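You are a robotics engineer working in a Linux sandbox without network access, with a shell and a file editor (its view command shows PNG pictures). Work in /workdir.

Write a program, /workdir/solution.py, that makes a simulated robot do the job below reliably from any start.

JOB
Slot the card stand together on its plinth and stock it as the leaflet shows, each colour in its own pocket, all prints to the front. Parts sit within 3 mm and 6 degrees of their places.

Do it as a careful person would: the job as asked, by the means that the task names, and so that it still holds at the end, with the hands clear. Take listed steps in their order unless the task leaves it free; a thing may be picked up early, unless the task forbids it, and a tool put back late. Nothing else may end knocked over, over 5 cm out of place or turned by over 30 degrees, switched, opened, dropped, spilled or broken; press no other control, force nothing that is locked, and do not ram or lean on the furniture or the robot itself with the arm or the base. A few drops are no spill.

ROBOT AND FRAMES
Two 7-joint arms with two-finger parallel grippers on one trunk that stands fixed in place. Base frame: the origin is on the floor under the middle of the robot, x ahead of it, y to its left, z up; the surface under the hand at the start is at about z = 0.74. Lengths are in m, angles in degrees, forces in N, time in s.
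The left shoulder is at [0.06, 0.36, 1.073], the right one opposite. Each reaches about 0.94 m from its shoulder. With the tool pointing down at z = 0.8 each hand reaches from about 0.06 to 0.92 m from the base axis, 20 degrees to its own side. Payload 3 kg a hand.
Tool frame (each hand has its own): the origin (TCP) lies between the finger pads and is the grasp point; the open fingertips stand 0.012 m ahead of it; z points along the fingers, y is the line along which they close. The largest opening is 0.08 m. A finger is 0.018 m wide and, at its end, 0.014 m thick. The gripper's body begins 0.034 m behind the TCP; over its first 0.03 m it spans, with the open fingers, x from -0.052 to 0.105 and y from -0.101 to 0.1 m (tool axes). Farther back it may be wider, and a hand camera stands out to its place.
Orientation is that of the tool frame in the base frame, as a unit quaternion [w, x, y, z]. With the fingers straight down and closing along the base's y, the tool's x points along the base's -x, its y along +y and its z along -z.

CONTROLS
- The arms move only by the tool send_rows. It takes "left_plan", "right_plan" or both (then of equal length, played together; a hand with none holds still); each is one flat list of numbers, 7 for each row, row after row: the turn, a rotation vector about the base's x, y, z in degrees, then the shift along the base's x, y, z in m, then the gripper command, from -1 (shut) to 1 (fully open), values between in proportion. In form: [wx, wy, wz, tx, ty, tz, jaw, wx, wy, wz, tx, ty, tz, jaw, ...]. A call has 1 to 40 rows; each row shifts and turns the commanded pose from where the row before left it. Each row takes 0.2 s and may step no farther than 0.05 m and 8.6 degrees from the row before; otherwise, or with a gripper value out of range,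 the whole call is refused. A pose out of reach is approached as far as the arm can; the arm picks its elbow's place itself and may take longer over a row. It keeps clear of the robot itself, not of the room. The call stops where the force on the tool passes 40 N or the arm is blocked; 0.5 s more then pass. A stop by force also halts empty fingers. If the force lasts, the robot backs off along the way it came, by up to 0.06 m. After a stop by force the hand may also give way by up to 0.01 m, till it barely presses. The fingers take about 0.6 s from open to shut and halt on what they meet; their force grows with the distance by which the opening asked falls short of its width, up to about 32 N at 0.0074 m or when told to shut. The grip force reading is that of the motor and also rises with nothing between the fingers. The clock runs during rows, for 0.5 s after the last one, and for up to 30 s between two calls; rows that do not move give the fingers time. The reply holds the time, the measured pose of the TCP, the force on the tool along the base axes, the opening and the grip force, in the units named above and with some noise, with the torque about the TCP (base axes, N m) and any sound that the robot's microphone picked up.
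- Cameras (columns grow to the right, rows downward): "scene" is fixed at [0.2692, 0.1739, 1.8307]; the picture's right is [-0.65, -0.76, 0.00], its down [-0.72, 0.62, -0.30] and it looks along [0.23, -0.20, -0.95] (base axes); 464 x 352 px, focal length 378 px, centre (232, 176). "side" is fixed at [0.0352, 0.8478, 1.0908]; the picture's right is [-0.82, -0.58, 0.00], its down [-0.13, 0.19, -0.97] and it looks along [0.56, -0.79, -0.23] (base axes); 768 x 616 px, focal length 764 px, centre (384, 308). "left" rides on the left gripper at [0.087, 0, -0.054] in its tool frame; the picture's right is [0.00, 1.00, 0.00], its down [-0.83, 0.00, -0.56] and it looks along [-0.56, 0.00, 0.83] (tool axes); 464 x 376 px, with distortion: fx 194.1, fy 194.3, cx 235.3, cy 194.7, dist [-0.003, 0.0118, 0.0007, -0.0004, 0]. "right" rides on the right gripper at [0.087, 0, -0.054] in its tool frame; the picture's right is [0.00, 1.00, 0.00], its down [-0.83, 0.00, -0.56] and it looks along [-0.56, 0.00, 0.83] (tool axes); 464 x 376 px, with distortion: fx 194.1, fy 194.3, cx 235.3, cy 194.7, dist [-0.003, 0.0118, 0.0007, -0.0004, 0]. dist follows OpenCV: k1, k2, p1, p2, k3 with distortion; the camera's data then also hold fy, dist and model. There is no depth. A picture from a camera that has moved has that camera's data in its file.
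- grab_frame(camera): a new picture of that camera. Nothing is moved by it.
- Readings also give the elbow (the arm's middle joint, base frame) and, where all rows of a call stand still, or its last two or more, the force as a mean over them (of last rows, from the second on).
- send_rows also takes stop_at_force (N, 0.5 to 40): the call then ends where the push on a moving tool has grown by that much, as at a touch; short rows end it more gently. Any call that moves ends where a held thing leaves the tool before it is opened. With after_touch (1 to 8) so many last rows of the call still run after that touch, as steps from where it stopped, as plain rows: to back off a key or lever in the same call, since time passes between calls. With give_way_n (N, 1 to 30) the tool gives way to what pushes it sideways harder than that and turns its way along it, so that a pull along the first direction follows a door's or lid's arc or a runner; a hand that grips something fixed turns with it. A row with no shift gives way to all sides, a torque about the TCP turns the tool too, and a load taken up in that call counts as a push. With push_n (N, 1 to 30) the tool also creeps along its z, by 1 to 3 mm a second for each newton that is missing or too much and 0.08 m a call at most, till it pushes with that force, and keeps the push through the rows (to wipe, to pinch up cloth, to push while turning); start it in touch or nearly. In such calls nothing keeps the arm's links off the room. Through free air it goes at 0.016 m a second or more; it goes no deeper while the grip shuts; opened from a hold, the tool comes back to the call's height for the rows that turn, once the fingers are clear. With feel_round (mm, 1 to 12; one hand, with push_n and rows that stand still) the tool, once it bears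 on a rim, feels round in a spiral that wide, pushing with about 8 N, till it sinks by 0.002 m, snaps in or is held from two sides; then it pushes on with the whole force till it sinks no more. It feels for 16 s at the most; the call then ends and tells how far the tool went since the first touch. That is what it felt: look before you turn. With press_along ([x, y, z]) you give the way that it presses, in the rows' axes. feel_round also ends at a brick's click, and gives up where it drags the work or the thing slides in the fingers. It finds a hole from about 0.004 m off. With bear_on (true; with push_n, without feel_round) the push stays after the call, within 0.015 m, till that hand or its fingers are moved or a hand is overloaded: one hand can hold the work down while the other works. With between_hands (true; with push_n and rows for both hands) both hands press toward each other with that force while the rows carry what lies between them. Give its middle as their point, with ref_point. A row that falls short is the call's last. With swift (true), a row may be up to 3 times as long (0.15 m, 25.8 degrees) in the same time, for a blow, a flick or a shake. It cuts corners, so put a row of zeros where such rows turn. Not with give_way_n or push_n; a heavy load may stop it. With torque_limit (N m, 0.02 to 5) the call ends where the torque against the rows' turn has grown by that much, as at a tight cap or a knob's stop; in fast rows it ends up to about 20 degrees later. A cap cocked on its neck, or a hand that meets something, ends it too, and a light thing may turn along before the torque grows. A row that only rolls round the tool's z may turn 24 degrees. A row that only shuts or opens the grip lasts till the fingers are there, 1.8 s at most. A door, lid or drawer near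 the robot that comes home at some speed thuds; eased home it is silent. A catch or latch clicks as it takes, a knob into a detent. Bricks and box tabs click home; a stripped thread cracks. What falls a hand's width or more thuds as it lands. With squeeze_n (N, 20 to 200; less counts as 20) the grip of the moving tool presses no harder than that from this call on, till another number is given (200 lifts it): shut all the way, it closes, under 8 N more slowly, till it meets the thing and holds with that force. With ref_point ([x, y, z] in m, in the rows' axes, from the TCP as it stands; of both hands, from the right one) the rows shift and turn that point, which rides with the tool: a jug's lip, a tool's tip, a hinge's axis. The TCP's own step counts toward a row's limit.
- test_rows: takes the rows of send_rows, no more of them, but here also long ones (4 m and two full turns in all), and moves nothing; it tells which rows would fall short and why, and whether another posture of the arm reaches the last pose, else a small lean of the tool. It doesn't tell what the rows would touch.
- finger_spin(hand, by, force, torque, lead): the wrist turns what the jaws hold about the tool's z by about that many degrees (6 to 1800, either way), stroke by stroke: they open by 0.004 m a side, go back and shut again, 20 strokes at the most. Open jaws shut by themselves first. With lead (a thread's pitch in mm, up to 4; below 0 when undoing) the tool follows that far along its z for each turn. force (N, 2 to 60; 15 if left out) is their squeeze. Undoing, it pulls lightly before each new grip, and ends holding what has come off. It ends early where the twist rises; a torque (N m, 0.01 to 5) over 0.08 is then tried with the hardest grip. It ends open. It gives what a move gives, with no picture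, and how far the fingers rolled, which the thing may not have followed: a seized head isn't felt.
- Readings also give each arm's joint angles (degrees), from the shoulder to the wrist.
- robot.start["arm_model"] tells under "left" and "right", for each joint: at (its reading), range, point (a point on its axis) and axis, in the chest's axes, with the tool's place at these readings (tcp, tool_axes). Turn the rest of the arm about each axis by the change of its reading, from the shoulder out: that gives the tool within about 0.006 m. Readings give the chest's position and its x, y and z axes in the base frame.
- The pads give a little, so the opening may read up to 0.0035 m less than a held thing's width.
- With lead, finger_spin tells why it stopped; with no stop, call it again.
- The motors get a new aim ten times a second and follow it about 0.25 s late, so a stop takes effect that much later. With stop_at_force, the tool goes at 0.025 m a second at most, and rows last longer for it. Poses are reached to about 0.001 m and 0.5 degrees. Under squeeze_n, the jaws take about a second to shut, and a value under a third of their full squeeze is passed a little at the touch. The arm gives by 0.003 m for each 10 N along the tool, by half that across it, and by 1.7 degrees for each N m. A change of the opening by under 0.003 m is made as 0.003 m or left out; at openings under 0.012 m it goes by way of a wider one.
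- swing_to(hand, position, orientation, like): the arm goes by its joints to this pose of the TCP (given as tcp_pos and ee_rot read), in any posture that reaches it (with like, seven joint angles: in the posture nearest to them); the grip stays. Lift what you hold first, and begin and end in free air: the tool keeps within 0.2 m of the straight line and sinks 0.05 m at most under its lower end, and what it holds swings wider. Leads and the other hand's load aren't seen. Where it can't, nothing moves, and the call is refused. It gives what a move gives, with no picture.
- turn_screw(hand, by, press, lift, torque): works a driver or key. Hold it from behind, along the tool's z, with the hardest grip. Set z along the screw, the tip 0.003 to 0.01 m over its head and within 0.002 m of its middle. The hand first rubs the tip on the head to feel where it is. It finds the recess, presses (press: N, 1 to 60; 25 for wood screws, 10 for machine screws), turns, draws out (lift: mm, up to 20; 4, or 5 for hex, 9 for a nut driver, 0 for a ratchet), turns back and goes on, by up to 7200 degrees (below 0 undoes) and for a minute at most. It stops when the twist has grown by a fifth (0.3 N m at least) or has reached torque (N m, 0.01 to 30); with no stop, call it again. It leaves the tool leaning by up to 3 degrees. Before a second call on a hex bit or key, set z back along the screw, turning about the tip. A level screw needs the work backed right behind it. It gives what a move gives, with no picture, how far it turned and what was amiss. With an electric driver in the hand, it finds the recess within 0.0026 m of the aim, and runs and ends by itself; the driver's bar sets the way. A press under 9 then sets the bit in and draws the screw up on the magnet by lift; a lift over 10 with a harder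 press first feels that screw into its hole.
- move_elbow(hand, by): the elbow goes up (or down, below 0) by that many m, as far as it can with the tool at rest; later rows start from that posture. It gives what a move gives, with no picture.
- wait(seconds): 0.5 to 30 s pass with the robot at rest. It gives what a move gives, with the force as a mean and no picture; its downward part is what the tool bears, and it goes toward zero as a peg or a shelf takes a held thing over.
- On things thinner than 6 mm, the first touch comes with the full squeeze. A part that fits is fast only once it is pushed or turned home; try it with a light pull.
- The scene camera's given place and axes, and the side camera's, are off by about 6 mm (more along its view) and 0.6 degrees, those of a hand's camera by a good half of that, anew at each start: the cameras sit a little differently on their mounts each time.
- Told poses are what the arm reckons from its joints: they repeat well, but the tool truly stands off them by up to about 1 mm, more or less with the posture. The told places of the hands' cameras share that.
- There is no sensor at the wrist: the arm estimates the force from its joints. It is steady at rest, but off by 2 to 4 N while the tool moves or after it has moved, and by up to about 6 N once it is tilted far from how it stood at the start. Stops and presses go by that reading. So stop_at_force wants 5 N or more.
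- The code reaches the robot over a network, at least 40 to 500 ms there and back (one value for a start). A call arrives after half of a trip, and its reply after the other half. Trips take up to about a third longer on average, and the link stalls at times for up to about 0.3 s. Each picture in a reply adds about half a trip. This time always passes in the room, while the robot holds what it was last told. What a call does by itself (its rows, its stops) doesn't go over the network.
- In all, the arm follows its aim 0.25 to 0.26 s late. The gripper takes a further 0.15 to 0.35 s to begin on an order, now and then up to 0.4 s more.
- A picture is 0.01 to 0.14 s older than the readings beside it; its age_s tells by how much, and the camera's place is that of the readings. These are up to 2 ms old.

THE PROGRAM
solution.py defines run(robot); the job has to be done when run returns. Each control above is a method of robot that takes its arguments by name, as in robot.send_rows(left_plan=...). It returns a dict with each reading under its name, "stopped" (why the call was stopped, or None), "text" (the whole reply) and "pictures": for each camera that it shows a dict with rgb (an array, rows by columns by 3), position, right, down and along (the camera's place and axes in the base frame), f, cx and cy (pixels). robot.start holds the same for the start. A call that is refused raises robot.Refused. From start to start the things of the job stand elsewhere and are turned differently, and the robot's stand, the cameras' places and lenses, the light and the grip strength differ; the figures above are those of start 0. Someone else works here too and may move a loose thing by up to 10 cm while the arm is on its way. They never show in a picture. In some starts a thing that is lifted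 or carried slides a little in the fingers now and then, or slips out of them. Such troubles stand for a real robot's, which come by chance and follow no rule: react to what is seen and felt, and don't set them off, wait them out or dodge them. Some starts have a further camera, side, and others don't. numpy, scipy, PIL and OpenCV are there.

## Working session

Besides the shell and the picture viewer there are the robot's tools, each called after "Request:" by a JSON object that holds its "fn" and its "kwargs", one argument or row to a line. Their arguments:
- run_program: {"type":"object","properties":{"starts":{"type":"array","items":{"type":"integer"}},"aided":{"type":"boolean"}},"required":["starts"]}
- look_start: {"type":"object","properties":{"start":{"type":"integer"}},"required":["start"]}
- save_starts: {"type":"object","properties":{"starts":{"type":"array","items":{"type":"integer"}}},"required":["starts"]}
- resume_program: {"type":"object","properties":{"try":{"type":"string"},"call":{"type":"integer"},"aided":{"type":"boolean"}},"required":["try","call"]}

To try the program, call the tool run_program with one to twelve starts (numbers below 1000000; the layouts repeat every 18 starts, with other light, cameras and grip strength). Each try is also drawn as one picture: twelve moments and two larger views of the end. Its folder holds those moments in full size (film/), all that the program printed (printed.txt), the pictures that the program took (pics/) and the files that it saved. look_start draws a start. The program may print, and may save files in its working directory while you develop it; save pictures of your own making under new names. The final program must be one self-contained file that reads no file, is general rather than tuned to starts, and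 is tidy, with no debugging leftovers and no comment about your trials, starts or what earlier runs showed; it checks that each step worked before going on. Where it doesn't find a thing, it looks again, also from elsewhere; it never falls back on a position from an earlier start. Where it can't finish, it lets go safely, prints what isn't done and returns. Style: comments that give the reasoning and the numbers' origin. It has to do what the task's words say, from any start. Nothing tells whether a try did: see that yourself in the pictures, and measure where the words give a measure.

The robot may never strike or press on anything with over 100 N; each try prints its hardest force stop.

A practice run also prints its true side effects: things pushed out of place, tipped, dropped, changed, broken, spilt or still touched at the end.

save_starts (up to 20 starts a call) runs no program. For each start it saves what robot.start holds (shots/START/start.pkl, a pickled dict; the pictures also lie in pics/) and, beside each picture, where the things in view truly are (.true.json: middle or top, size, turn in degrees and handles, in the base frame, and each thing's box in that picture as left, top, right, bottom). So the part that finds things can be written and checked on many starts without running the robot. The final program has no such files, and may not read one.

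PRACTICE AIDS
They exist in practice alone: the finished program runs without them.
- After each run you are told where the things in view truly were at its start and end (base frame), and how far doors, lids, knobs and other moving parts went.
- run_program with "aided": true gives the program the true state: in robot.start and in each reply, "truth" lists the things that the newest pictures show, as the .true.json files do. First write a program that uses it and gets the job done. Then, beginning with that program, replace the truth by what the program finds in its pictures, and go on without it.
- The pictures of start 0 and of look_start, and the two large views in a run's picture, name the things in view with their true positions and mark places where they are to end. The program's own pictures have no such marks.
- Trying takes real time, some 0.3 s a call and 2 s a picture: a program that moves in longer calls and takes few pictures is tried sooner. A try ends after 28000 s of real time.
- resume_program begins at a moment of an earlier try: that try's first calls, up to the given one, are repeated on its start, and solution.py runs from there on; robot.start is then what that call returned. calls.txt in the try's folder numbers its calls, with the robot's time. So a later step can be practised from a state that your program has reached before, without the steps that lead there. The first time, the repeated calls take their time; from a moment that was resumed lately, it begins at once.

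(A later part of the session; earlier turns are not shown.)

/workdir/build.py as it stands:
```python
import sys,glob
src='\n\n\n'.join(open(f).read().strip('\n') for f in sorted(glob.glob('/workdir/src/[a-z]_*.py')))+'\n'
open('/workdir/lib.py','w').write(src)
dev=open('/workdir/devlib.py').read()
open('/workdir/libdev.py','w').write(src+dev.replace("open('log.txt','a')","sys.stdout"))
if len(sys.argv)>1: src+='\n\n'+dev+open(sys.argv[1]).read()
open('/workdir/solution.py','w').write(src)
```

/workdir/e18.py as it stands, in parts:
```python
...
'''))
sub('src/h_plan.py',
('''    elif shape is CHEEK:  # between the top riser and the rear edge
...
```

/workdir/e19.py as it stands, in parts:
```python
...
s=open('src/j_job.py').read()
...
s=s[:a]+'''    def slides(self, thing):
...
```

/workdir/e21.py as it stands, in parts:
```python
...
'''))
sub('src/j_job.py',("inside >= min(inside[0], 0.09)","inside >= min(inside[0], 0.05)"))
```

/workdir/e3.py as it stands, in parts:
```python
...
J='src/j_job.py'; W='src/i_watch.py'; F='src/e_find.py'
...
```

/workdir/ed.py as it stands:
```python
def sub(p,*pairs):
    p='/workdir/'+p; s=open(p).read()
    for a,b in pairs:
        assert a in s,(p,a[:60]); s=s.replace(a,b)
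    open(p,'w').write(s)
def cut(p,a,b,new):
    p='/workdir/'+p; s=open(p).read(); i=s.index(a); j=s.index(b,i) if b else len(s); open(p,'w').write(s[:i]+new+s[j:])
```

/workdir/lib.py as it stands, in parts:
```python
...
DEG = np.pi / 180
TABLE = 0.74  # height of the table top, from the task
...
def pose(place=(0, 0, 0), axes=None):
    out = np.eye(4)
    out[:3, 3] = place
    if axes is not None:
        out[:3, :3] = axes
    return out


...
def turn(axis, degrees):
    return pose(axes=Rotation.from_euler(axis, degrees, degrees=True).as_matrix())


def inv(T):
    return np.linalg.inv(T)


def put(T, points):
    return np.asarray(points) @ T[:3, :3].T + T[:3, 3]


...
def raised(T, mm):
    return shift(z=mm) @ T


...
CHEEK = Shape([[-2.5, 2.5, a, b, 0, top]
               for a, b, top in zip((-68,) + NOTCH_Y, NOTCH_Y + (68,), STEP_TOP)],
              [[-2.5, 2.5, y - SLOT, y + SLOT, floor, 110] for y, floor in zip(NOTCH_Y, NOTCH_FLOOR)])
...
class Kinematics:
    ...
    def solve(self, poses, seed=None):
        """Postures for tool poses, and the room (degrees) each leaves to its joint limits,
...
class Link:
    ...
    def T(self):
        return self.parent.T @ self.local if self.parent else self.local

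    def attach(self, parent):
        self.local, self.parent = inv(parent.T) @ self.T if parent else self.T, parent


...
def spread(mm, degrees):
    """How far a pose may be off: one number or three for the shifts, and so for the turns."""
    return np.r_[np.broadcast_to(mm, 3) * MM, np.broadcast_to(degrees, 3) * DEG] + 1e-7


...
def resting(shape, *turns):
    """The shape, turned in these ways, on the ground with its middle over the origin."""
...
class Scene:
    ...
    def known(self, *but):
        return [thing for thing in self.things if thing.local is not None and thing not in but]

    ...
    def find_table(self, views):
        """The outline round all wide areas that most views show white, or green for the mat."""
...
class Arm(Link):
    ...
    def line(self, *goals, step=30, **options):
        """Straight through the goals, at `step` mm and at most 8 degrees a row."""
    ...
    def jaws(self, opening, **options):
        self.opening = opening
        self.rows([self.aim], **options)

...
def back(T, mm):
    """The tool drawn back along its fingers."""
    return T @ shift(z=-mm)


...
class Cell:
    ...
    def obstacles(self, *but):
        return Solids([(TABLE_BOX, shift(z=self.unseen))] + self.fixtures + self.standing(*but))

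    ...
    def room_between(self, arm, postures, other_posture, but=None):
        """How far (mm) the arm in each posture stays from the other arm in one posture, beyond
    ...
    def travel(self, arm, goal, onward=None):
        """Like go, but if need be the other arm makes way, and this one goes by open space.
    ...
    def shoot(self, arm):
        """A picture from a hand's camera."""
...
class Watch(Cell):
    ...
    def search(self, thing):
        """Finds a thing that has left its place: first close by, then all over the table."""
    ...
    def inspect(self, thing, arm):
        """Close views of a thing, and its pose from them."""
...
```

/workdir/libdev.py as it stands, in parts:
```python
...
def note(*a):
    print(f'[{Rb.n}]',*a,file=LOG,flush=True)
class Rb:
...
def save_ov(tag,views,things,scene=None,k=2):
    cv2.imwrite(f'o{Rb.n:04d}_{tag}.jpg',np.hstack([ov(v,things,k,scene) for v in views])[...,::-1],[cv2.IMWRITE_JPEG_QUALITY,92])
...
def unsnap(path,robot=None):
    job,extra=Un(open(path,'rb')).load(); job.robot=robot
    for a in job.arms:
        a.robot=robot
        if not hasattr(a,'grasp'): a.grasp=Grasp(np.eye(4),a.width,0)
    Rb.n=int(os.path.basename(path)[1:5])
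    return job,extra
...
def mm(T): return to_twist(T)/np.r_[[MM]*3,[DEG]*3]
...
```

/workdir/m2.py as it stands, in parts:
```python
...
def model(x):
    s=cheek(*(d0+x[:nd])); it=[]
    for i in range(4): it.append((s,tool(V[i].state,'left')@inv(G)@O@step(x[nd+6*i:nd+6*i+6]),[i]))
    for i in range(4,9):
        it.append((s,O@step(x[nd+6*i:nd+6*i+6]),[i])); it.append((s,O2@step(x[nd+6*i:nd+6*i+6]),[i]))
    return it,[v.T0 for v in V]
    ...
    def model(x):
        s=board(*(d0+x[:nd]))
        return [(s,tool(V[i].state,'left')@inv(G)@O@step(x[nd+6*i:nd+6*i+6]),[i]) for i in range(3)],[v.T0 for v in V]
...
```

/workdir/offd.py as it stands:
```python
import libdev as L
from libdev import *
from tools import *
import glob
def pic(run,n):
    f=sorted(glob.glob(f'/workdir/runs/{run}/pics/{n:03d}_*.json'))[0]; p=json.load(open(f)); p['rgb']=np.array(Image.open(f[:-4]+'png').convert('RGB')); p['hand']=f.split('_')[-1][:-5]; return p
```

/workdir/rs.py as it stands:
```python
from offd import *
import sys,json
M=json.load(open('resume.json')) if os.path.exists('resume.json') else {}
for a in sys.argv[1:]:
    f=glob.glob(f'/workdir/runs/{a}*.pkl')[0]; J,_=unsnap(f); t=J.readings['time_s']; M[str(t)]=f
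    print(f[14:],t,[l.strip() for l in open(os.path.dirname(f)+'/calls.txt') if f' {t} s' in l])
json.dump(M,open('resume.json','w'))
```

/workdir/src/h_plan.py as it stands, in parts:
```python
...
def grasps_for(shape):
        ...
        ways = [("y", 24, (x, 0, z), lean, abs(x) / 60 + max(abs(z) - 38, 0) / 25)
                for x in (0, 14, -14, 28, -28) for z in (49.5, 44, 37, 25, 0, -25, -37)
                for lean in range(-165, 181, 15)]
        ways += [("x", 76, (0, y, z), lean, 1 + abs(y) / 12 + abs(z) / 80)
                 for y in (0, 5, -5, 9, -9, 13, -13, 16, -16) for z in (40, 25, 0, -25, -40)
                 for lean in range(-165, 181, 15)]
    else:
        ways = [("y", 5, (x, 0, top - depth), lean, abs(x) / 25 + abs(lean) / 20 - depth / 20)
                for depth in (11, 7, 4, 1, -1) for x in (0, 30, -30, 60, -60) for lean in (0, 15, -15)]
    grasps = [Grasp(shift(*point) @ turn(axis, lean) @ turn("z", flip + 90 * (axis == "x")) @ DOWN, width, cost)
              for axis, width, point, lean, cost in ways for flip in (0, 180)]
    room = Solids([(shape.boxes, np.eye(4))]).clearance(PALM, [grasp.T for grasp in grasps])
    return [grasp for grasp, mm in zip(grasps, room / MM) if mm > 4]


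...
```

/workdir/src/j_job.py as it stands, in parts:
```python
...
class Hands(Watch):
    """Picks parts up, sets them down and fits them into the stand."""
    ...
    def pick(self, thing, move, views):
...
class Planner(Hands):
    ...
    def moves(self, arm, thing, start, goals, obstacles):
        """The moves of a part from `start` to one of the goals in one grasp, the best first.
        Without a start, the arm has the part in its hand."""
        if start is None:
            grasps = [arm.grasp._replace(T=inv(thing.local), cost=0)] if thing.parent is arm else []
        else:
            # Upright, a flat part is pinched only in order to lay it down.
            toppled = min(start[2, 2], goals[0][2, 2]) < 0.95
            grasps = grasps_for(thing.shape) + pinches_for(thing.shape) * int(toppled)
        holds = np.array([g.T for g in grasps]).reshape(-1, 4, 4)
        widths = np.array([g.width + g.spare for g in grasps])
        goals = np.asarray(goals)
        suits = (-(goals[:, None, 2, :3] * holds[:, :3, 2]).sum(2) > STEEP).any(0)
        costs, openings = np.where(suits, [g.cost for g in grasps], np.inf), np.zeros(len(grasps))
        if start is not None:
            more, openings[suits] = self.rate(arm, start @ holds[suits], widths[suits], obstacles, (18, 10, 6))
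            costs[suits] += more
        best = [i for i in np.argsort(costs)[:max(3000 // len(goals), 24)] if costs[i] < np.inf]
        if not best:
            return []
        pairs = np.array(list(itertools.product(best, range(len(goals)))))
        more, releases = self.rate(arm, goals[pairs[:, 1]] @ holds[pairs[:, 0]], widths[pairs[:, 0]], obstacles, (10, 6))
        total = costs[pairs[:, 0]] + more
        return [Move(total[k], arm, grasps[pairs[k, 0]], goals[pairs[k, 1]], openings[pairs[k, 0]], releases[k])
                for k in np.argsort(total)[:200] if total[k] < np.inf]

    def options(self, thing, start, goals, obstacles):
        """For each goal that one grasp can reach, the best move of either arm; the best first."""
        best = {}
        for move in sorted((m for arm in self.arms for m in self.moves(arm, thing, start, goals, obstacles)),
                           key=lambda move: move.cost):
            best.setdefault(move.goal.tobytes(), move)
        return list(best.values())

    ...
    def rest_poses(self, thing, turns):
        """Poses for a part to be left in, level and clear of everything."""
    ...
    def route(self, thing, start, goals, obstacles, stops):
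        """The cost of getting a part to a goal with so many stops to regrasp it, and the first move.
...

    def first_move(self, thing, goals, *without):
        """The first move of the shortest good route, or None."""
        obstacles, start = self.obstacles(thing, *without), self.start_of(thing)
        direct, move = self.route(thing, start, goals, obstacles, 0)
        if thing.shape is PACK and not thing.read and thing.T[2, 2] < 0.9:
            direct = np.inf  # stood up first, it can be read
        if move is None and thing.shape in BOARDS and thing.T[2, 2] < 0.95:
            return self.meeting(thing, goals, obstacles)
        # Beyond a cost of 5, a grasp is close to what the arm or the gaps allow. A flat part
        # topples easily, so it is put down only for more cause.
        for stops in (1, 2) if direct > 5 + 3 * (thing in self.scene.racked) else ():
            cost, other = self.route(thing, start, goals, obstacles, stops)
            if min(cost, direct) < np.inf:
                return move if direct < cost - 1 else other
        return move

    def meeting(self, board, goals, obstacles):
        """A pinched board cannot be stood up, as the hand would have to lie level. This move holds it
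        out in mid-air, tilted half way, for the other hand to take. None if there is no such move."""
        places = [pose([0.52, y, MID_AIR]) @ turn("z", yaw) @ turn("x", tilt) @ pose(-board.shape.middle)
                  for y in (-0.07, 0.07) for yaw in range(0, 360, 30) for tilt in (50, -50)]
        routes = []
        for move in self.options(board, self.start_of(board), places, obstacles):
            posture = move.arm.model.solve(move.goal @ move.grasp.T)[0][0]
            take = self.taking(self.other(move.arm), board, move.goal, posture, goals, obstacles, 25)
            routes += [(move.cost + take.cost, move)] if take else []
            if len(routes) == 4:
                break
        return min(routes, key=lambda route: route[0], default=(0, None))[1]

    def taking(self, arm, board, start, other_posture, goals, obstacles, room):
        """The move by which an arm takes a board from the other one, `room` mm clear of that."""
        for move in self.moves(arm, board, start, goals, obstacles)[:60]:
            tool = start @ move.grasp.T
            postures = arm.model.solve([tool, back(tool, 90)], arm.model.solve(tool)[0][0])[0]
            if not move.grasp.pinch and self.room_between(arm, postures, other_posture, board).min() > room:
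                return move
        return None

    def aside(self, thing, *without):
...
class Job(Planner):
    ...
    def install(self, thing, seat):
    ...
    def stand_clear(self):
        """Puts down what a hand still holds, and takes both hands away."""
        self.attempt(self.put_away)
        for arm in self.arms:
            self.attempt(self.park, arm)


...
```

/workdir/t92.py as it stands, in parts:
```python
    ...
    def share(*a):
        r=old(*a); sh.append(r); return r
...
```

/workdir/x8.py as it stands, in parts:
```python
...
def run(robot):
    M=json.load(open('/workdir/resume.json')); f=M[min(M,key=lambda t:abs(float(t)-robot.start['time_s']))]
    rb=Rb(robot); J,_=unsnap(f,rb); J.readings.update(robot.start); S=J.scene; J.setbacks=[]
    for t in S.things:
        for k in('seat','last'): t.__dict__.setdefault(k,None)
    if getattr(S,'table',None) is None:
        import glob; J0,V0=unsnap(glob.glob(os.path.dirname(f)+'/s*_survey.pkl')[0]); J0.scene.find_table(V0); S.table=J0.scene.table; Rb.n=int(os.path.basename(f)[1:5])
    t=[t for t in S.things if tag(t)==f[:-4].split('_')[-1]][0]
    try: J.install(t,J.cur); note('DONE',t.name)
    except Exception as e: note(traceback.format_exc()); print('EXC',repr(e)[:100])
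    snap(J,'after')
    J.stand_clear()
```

```bash
cd /workdir; cat > e23.py <<'EOF'
from ed import *
sub('src/j_job.py',('''        for move in self.moves(arm, board, start, goals, obstacles)[:60]:
            tool = start @ move.grasp.T
            postures = arm.model.solve([tool, back(tool, 90)], arm.model.solve(tool)[0][0])[0]
            if not move.grasp.pinch and self.room_between(arm, postures, other_posture, board).min() > room:
                return move
        return None
''','''        moves = [move for move in self.moves(arm, board, start, goals, obstacles) if not move.grasp.pinch]
        if not moves:
            return None
        tools = start @ np.array([move.grasp.T for move in moves])
        postures = arm.model.solve(tools)[0]
        rooms = np.min([self.room_between(arm, stage, other_posture, board)
                        for stage in (postures, arm.model.solve(back(tools, 90), postures)[0])], 0)
        return next((move for move, mm in zip(moves, rooms) if mm > room), None)
'''),("posture, goals, obstacles, 25)","posture, goals, obstacles, 15)"),
("for k in np.argsort(total)[:200] if total[k] < np.inf]","for k in np.argsort(total) if total[k] < np.inf]"))
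sub('src/h_plan.py',("for x in (0, 30, -30, 60, -60) for lean in (0, 15, -15)]","for x in (0, 30, -30, 60, -60, 80, -80) for lean in (0, 15, -15)]"))
EOF
python e23.py; cat > x9.py <<'EOF'
import json,glob
def topple(J,t,arm,place,yaw):
    S=J.scene; V=J.inspect(t,arm); m=[m for m in J.moves(arm,t,t.T,[raised(t.T,100)],J.obstacles(t))][0]
    J.pick(t,m,V)
    ax='y' if t.shape is CHEEK else 'x'
    best=None
    for a in (30,-30):
      for y in (yaw,yaw+180):
        G=pose([*place,TABLE+.003])@turn('z',y)@resting(t.shape,turn(ax,a))[0]
        r=arm.model.solve(G@inv(t.local))[1][0]
        if best is None or r>best[0]: best=(r,G)
    G=best[1]; T=G@inv(t.local)
    J.travel(arm,raised(T,40),T); arm.line(T); arm.jaws(60); t.attach(None); arm.line(back(arm.aim,70)); J.search(t)
_lg=Hands.let_go
def lg(s,t,m,base):
    if m.grasp.pinch:
        V=[s.shoot(a) for a in s.arms]; b=t.local; sh=s.share(t,V,spread(3,4)); sh=s.share(t,V,spread(3,4)); note('BEFORE RELEASE',sh,mm(inv(b)@t.local),'up',t.T[2,:3]/DEG,'low',(put(t.T,t.shape.corners)[:,2].min()-TABLE)*1e3); save_ov('rel',V,[t],s.scene.known()); t.local=b
    _lg(s,t,m,base)
Hands.let_go=lg
def run(robot):
    f='/workdir/runs/038_start85/s0167_adv_cheek2.pkl'
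    rb=Rb(robot); J,_=unsnap(f,rb); J.readings.update(robot.start); S=J.scene; J.setbacks=[]
    J0,V0=unsnap(glob.glob(os.path.dirname(f)+'/s*_survey.pkl')[0]); J0.scene.find_table(V0); S.table=J0.scene.table; Rb.n=167
    for a in J.arms: a.aim=a.tool
    t=S.cheeks[1]; seat=J.cur; fm=J.first_move
    def up(thing,goals,*wo):
        if thing.T[2,2]>.5 or thing.parent: return fm(thing,goals,*wo)
        return J.route(thing,thing.T,goals,J.obstacles(thing,*wo),1)[1] or fm(thing,goals,*wo)
    def direct(thing,goals,*wo):
        if thing.T[2,2]>.5 or thing.parent: return fm(thing,goals,*wo)
        ob=J.obstacles(thing,*wo); m=J.route(thing,thing.T,goals,ob,0)[1]
        if m: return m
        for m in J.options(thing,thing.T,J.rest_poses(thing,[turn('y',90),turn('y',-90)]),ob)[:40]:
            if J.route(thing,m.goal,goals,ob,0)[1]: return m
        return fm(thing,goals,*wo)
    try:
        J.search(t)
        for k,(mode,place,yaw) in enumerate([(up,(.35,.09),0),(direct,(.665,.14),0),(up,(.665,.14),20),(direct,(.35,.09),0),(up,(.665,.14),-20),(direct,(.665,.14),-20)]):
            note('TRIAL',k,mode.__name__); J.first_move=fm; topple(J,t,J.left,place,yaw); J.first_move=mode; J.install(t,seat); note('INSTALLED')
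    except Exception as e: note(traceback.format_exc()); print('EXC',repr(e)[:100])
    J.__dict__.pop('first_move',0)
    J.stand_clear()
_snap=snap
def snap(J,*a):
    fm=J.__dict__.pop('first_move',None); _snap(J,*a)
    if fm: J.first_move=fm
EOF
python build.py x9.py
```

```text
(no output)
```

Request:
{"fn": "resume_program", "kwargs": {
  "try": "038_start85",
  "call": 164
}}

```text
start 85: the program ran to its end; ended at 2849 s after 1431 calls; force stops 0; side effects: none; picture: runs/043_start85/film.png
truly, at the start (base frame, m): card stand plinth middle [0.516, 0.065, 0.748], turned -90.0 degrees; price sign middle [0.387, 0.319, 0.77], turned -77.0 degrees; low cross board middle [0.431, 0.329, 0.777], turned -77.0 degrees; cross board middle [0.475, 0.339, 0.792], turned -77.0 degrees; cross board middle [0.519, 0.349, 0.792], turned -77.0 degrees; tall cross board middle [0.563, 0.359, 0.797], turned -77.0 degrees; stepped cheek middle [0.607, 0.369, 0.802], turned -77.0 degrees; stepped cheek middle [0.65, 0.378, 0.802], turned -77.0 degrees; pocket shelf middle [0.304, -0.164, 0.774], turned -97.0 degrees; pocket shelf middle [0.404, -0.21, 0.778], turned -90.0 degrees; pocket shelf middle [0.463, -0.21, 0.778], turned -90.0 degrees; note card pack middle [0.598, -0.399, 0.752], turned -133.0 degrees; note card pack middle [0.701, -0.143, 0.768], turned -89.0 degrees; note card pack middle [0.522, -0.266, 0.798], turned -90.0 degrees; note card pack middle [0.733, -0.25, 0.79], turned 60.0 degrees; note card pack middle [0.578, -0.154, 0.798], turned -90.0 degrees
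truly, at the end (base frame, m): card stand plinth middle [0.516, 0.065, 0.748], turned -90.0 degrees; price sign middle [0.387, 0.319, 0.77], turned -77.0 degrees; low cross board middle [0.431, 0.329, 0.777], turned -77.0 degrees; cross board middle [0.475, 0.339, 0.792], turned -77.0 degrees; cross board middle [0.519, 0.349, 0.792], turned -77.0 degrees; tall cross board middle [0.563, 0.359, 0.797], turned -77.0 degrees; stepped cheek middle [0.526, -0.005, 0.799], turned 0.0 degrees; stepped cheek middle [0.751, 0.433, 0.742], turned 61.0 degrees; pocket shelf middle [0.304, -0.164, 0.774], turned -97.0 degrees; pocket shelf middle [0.404, -0.21, 0.778], turned -90.0 degrees; pocket shelf middle [0.463, -0.21, 0.778], turned -90.0 degrees; note card pack middle [0.598, -0.399, 0.752], turned -133.0 degrees; note card pack middle [0.701, -0.143, 0.768], turned -89.0 degrees; note card pack middle [0.522, -0.266, 0.798], turned -90.0 degrees; note card pack middle [0.733, -0.25, 0.79], turned 60.0 degrees; note card pack middle [0.578, -0.154, 0.798], turned -90.0 degrees
EXC Trouble('the cheek 2 does not come to sit in its place')
```

```bash
cd /workdir; grep "TRIAL\|INSTALLED\|TROUBLE\|pick \|SETDOWN\|BEFORE\|FIND\|DRAG\|REL \|TAPS\|RIVAL" runs/043_start85/log.txt | sed 's/array//g; s/  */ /g' | cut -c1-150 | head -130
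```

```text
[174] FIND cheek 2 True (([649.4 , 379.99, 803.55]), ([-0., 0., 1.]))
[174] TRIAL 0 up
[180] pick cheek 2 left cost 0.6 w 5 open 23 at [ 0. 36. 85.3] dir [ 0. 0. -1.] lean [ 0. -0. -1.]
[203] FIND cheek 2 True (([368.61, 83.93, 744.1 ]), ([ 1., -0., 0.]))
[211] pick cheek 2 left cost 6.9 w 47 open 65 at [11.5 44.45 80. ] dir [-1. 0. -0.] lean [ 0. -0. -1.]
[219] SETDOWN cheek 2 [0.78 0.58 0.74] [1. 0. 0.]
[223] RIVAL cheek 2 [-4.99 0.54 -0.79 0.16 2.95 -0.29]
[227] BEFORE RELEASE 0.875 [ 1.11 -0.25 1.18 -0.12 -0.96 -1.03] up [57.28 1.06 -1.01] low -0.8192974923391105
[234] pick cheek 2 left cost 6.4 w 47 open 65 at [14.5 44.45 80. ] dir [-0.79 0. -0.62] lean [-0.01 0.62 -0.79]
[242] SETDOWN cheek 2 [0.8 0.41 0.74] [0. 0. 1.]
[254] BEFORE RELEASE 0.8910505836575876 [ 0.15 0. -0.19 0.1 -0.06 0.03] up [-0.19 0.17 57.3 ] low 0.6565947950860629
[272] FIND cheek 2 True (([825.59, 355.63, 743.44]), ([ 1. , 0. , -0.02]))
[277] pick cheek 2 left cost 6.4 w 37 open 55 at [ 11.5 -30. 18.65] dir [-1. 0. -0.] lean [-0. 0. -1.]
[285] SETDOWN cheek 2 [0.83 0.5 0.74] [1. 0. 0.]
[289] RIVAL cheek 2 [-0.6 2.53 0.08 0.78 0.78 -1.37]
[293] BEFORE RELEASE 0.9666666666666667 [ 0.19 -0.76 0.06 -0.08 -0.14 0.12] up [57.3 0.04 0.16] low 0.16791170833707625
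[300] pick cheek 2 left cost 6.3 w 47 open 65 at [14.35 44.45 80. ] dir [-0.71 0. -0.71] lean [ 0.62 -0.35 -0.71]
[308] SETDOWN cheek 2 [0.8 0.41 0.74] [0. 0. 1.]
[321] BEFORE RELEASE 0.9087136929460581 [-0.49 0.2 0.29 0.16 0.18 -0.02] up [-0.13 0.13 57.3 ] low 0.6574615479719714
[339] FIND cheek 2 True (([826.39, 356.59, 743.73]), ([ 1. , -0. , -0.02]))
[344] pick cheek 2 left cost 6.3 w 67 open 80 at [11.5 2. 33.65] dir [-1. -0. -0.] lean [-0. 0. -1.]
[353] SETDOWN cheek 2 [0.78 0.58 0.74] [1. 0. 0.]
[364] BEFORE RELEASE 0.9739413680781759 [ 0.13 0.15 -0.54 0. 0.08 -0.14] up [57.29 -0.24 0.36] low 0.11133045871070113
[373] pick cheek 2 left cost 6.4 w 47 open 65 at [14.5 44.45 80. ] dir [-0.79 0. -0.62] lean [-0. 0.62 -0.79]
[381] SETDOWN cheek 2 [0.8 0.41 0.74] [0. 0. 1.]
[382] TROUBLE in set_down : stopped (left hand): the held thing left the tool
[392] FIND cheek 2 True (([796.39, 428.5 , 795.43]), ([-0., 0., 1.]))
[398] pick cheek 2 left cost 0.6 w 5 open 23 at [ 0. 36. 85.3] dir [-0. -0. -1.] lean [-0. -0. -1.]
[415] REL cheek 2 [-1.2 -0.12 32.1 0.08 0.08 -0.19] eye [190.64 163.3 262.17]
[419] REL cheek 2 [-0.46 -1.52 18.96 0.18 0.07 -0.22] eye [190.41 163.44 262.21]
[425] REL cheek 2 [-0.2 -0.02 -0. -0. -0.17 0.03] eye [190.45 163.45 262.57]
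[425] INSTALLED
[425] TRIAL 1 direct
[428] pick cheek 2 left cost 0.6 w 5 open 23 at [ 0. 36. 85.3] dir [ 0. 0. -1.] lean [-0. 0.01 -1. ]
[450] FIND cheek 2 True (([648.92, 136.36, 751.94]), ([-0.99, -0. , 0.16]))
[454] pick cheek 2 left cost 5.5 w 47 open 65 at [-11.5 44.45 80. ] dir [ 1. -0. -0.] lean [ 0. 0. -1.]
[463] SETDOWN cheek 2 [0.81 0.48 0.74] [-1. 0. 0.]
[471] RIVAL cheek 2 [11.48 -1.06 -1.31 -0.63 -6.08 -1.69]
[475] BEFORE RELEASE 0.9496402877697842 [-0.17 0.78 1.47 0.69 0.12 0.68] up [-57.29 0.41 -0.13] low 0.13977471024884114
[484] pick cheek 2 left cost 6.3 w 47 open 65 at [-14.35 44.45 80. ] dir [ 0.71 -0. -0.71] lean [ 0.35 -0.61 -0.71]
[492] SETDOWN cheek 2 [0.8 0.41 0.74] [0. 0. 1.]
[504] BEFORE RELEASE 0.9641255605381166 [-0.09 0.08 0.13 0.11 0.19 -0.12] up [ 0.16 0.05 57.3 ] low 0.9374495530874993
[511] pick cheek 2 left cost 0.7 w 5 open 23 at [ 0. 36. 85.3] dir [-0. -0. -1.] lean [-0. 0. -1.]
[530] REL cheek 2 [-0.46 -0.51 32.42 -0.43 0.09 0.02] eye [127.71 -18.67 238.53]
[534] REL cheek 2 [-0.21 -1.33 19.13 0.53 -0.12 0.07] eye [127.47 -18.94 238.32]
[540] REL cheek 2 [ 0.05 0.13 0. -0.66 0.07 -0.14] eye [127.31 -18.79 238.24]
[540] INSTALLED
[540] TRIAL 2 up
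[543] pick cheek 2 left cost 0.6 w 5 open 23 at [ 0. 36. 85.3] dir [ 0. 0. -1.] lean [ 0. 0.03 -1. ]
[566] FIND cheek 2 True (([649.86, 129.79, 743.77]), ([-1. , -0.01, 0.03]))
[570] pick cheek 2 left cost 6.7 w 47 open 65 at [-11.5 44.45 80. ] dir [ 1. -0. -0.] lean [-0. -0. -1.]
[578] SETDOWN cheek 2 [0.81 0.48 0.74] [-1. 0. 0.]
[590] BEFORE RELEASE 0.9105691056910569 [-0.6 -0.43 0.31 -0.14 0.48 0.31] up [-57.29 0.33 -0.69] low 0.07039712429746103
[599] pick cheek 2 left cost 6.5 w 47 open 65 at [-14.35 44.45 80. ] dir [ 0.71 -0. -0.71] lean [ 0.36 -0.61 -0.71]
[607] SETDOWN cheek 2 [0.8 0.41 0.74] [0. 0. 1.]
[619] BEFORE RELEASE 0.9623430962343096 [-0.83 0.3 -0.47 0.08 0.57 0.02] up [-0.49 -0.15 57.29] low 0.4981221690237847
[635] FIND cheek 2 True (([848.74, 379.63, 743.64]), ([-1., -0., -0.]))
[639] pick cheek 2 left cost 6.8 w 37 open 55 at [-11.5 -30. 18.65] dir [ 1. -0. 0.] lean [ 0. -0. -1.]
[647] SETDOWN cheek 2 [0.81 0.57 0.74] [-1. 0. 0.]
[659] BEFORE RELEASE 0.9203539823008849 [-0.46 0.15 0.24 0.44 -0.89 0.68] up [-57.28 0.6 1.19] low -0.48097508259770105
[670] pick cheek 2 left cost 6.4 w 47 open 65 at [-14.5 44.45 80. ] dir [ 0.79 -0. -0.62] lean [ 0.3 0.54 -0.79]
[678] SETDOWN cheek 2 [0.8 0.41 0.74] [0. 0. 1.]
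[691] BEFORE RELEASE 0.9841897233201581 [-0.76 -0.33 -0.43 -0.12 0.48 0.22] up [-0.21 -0.22 57.29] low 0.37882859316473727
[707] FIND cheek 2 True (([848.52, 380.37, 743.43]), ([-1., 0., -0.]))
[711] pick cheek 2 left cost 6.8 w 37 open 55 at [-11.5 -30. 18.65] dir [ 1. -0. 0.] lean [ 0. -0. -1.]
[719] SETDOWN cheek 2 [0.81 0.57 0.74] [-1. 0. 0.]
[731] BEFORE RELEASE 0.9130434782608695 [ 0.45 0.23 0.26 0.29 -0.03 0.7 ] up [-57.29 0.6 0.53] low -0.7237508334820841
[742] pick cheek 2 left cost 6.5 w 47 open 65 at [-14.5 44.45 80. ] dir [ 0.79 -0. -0.62] lean [ 0.3 0.54 -0.79]
[750] SETDOWN cheek 2 [0.8 0.41 0.74] [0. 0. 1.]
[763] BEFORE RELEASE 0.9490196078431372 [-1.22 -0.15 0.75 -0.05 1.05 0.03] up [-0.76 -0.1 57.29] low 0.803600177753272
[779] FIND cheek 2 True (([849.29, 379.22, 743.37]), ([-1., 0., -0.]))
[783] pick cheek 2 left cost 6.9 w 37 open 55 at [-11.5 -30. 18.65] dir [ 1. -0. 0.] lean [ 0. -0. -1.]
[791] SETDOWN cheek 2 [0.81 0.57 0.74] [-1. 0. 0.]
[793] TROUBLE in set_down : stopped (left hand): the held thing left the tool
[803] FIND cheek 2 True (([850.56, 378.59, 744.84]), ([-1. , -0. , -0.04]))
[807] pick cheek 2 left cost 6.9 w 37 open 55 at [-11.5 -30. 18.65] dir [ 1. -0. 0.] lean [ 0. -0. -1.]
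[815] SETDOWN cheek 2 [0.81 0.57 0.74] [-1. 0. 0.]
[827] BEFORE RELEASE 0.868421052631579 [ 0.49 0.11 0.61 0.33 -1.15 0.79] up [-57.27 0.7 1.39] low -0.8100435414016838
[837] pick cheek 2 left cost 6.4 w 47 open 65 at [-14.5 44.45 80. ] dir [ 0.79 -0. -0.62] lean [ 0.3 0.54 -0.79]
[845] SETDOWN cheek 2 [0.8 0.41 0.74] [0. 0. 1.]
[858] BEFORE RELEASE 0.953125 [-1.32 -0.31 0.39 -0.22 1.08 0.06] up [-0.57 -0.21 57.29] low 0.7539690023663503
[874] FIND cheek 2 True (([848.58, 380.1 , 743.56]), ([-1., 0., 0.]))
[878] pick cheek 2 left cost 6.9 w 37 open 55 at [-11.5 -30. 18.65] dir [ 1. -0. 0.] lean [ 0. -0. -1.]
[886] SETDOWN cheek 2 [0.81 0.57 0.74] [-1. 0. 0.]
[898] BEFORE RELEASE 0.9565217391304348 [-0.33 0.51 0.24 0.26 0.08 0.79] up [-57.29 0.74 0.27] low -0.19586009787397884
[908] pick cheek 2 left cost 6.5 w 47 open 65 at [-14.5 44.45 80. ] dir [ 0.79 -0. -0.62] lean [ 0.3 0.54 -0.79]
[916] SETDOWN cheek 2 [0.8 0.41 0.74] [0. 0. 1.]
[929] BEFORE RELEASE 0.9606299212598425 [-0.94 -0.35 -0.13 -0.03 0.95 0.37] up [-0.88 -0.21 57.29] low 0.5515899546968406
[945] FIND cheek 2 True (([848.97, 379.96, 743.42]), ([-1., 0., -0.]))
[949] pick cheek 2 left cost 6.8 w 37 open 55 at [-11.5 -30. 18.65] dir [ 1. -0. 0.] lean [ 0. -0. -1.]
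[957] SETDOWN cheek 2 [0.81 0.57 0.74] [-1. 0. 0.]
[969] BEFORE RELEASE 0.9292035398230089 [ 0.09 0.35 0.16 0.25 -0.95 0.94] up [-57.28 0.96 0.86] low -0.7398444913940816
[979] pick cheek 2 left cost 6.3 w 47 open 65 at [-14.5 44.45 80. ] dir [ 0.79 -0. -0.62] lean [ 0.3 0.54 -0.79]
[987] SETDOWN cheek 2 [0.8 0.41 0.74] [0. 0. 1.]
[996] RIVAL cheek 2 [ 4.73 0.45 1.6 -0.04 -2.98 0.06]
[1000] BEFORE RELEASE 0.9798387096774194 [-1.05 -0.08 -0.31 0.01 0.64 0.09] up [-0.48 -0.17 57.29] low 0.4890906773502568
[1016] FIND cheek 2 True (([849.35, 379.1 , 743.5 ]), ([-1., 0., -0.]))
[1020] pick cheek 2 left cost 6.8 w 37 open 55 at [-11.5 -30. 18.65] dir [ 1. -0. 0.] lean [ 0. -0. -1.]
[1028] SETDOWN cheek 2 [0.81 0.57 0.74] [-1. 0. 0.]
[1040] BEFORE RELEASE 0.9210526315789473 [-0.06 0.31 -0.06 0.13 -0.16 0.69] up [-57.29 0.79 0.51] low -0.6961240203885444
[1050] pick cheek 2 left cost 6.4 w 47 open 65 at [-14.5 44.45 80. ] dir [ 0.79 -0. -0.62] lean [ 0.3 0.54 -0.79]
[1058] SETDOWN cheek 2 [0.8 0.41 0.74] [0. 0. 1.]
[1071] BEFORE RELEASE 0.9765625 [-0.91 0.13 -0.4 -0.06 0.63 0.26] up [-0.53 -0.21 57.29] low 0.48616980796789555
[1087] FIND cheek 2 True (([850.19, 378.83, 743.56]), ([-1. , 0.02, -0.04]))
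[1091] pick cheek 2 left cost 6.9 w 37 open 55 at [-11.5 -30. 18.65] dir [ 1. -0. 0.] lean [ 0. -0. -1.]
[1099] SETDOWN cheek 2 [0.81 0.57 0.74] [-1. 0. 0.]
[1111] BEFORE RELEASE 0.8928571428571429 [-0.77 0.38 0.1 0.46 0.14 0.6 ] up [-57.29 0.71 0.18] low -0.10484861231174758
[1121] pick cheek 2 left cost 6.4 w 47 open 65 at [-14.5 44.45 80. ] dir [ 0.79 -0. -0.62] lean [ 0.3 0.54 -0.79]
[1129] SETDOWN cheek 2 [0.8 0.41 0.74] [0. 0. 1.]
[1130] TROUBLE in set_down : stopped in row 2 (left hand): the held thing left the tool
[1139] FIND cheek 2 True (([780.62, 509.51, 743.79]), ([-1. , -0.01, 0.01]))
[1143] pick cheek 2 left cost 6.5 w 47 open 65 at [-14.5 44.45 80. ] dir [ 0.79 -0. -0.62] lean [ 0.3 0.54 -0.79]
[1151] SETDOWN cheek 2 [0.8 0.41 0.74] [0. 0. 1.]
[1164] BEFORE RELEASE 0.9565217391304348 [-1.3 -0.24 0.48 -0.18 1.02 0.21] up [-0.67 -0.19 57.29] low 0.624238107603925
[1180] FIND cheek 2 True (([849.53, 378.43, 743.66]), ([-1. , 0.04, -0.05]))
[1184] pick cheek 2 left cost 6.8 w 37 open 55 at [-11.5 -30. 18.65] dir [ 1. -0. 0.] lean [ 0. -0. -1.]
[1192] SETDOWN cheek 2 [0.81 0.57 0.74] [-1. 0. 0.]
[1204] BEFORE RELEASE 0.911504424778761 [ 0.1 0.01 0.02 0.08 -1.14 0.83] up [-57.28 0.68 1.32] low -0.7109884803447875
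[1215] pick cheek 2 left cost 6.4 w 47 open 65 at [-14.5 44.45 80. ] dir [ 0.79 -0. -0.62] lean [ 0.3 0.54 -0.79]
[1223] SETDOWN cheek 2 [0.8 0.41 0.74] [0. 0. 1.]
[1236] BEFORE RELEASE 0.96875 [-0.27 -0.42 0.38 -0.2 0.51 0.35] up [-0.33 -0.27 57.29] low 0.5800343651914952
[1252] FIND cheek 2 True (([850.11, 379.13, 743.04]), ([-1. , -0. , -0.01]))
[1256] pick cheek 2 left cost 6.9 w 37 open 55 at [-11.5 -30. 18.65] dir [ 1. -0. 0.] lean [ 0. -0. -1.]
[1264] SETDOWN cheek 2 [0.81 0.57 0.74] [-1. 0. 0.]
[1276] BEFORE RELEASE 0.9469026548672567 [-0.17 0.02 -0. 0.22 -0.37 0.8 ] up [-57.29 0.7 0.78] low -0.1922841000483455
[1286] pick cheek 2 left cost 6.4 w 47 open 65 at [-14.5 44.45 80. ] dir [ 0.79 -0. -0.62] lean [ 0.3 0.54 -0.79]
[1294] SETDOWN cheek 2 [0.8 0.41 0.74] [0. 0. 1.]
[1307] BEFORE RELEASE 0.953125 [-0.71 -0.3 -0.05 -0.13 0.33 0.09] up [-0.15 -0.25 57.3 ] low 0.6269539259995405
[1323] FIND cheek 2 True (([849.19, 379.82, 743.42]), ([-1., -0., -0.]))
[1327] pick cheek 2 left cost 6.8 w 37 open 55 at [-11.5 -30. 18.65] dir [ 1. -0. 0.] lean [ 0. -0. -1.]
```

```bash
cd /workdir; python rs.py 043_start85/s0$(ls runs/043_start85 | grep "adv" | sed -n 2p | cut -c3-5)_adv; ls runs/043_start85 | grep "adv\|rel" | head; python - <<'EOF'
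import cv2,numpy as np
a=[cv2.imread(f'/workdir/runs/043_start85/o{n:04d}_rel.jpg') for n in (254,619)]
cv2.imwrite('/workdir/v/a.png',np.vstack(a))
EOF
```

```text
043_start85/s0229_adv_cheek2.pkl 431.3 ['226 431.3 s send_rows']
o0227_rel.jpg
o0254_rel.jpg
o0293_rel.jpg
o0321_rel.jpg
o0364_rel.jpg
o0475_rel.jpg
o0504_rel.jpg
o0590_rel.jpg
o0619_rel.jpg
o0659_rel.jpg
```

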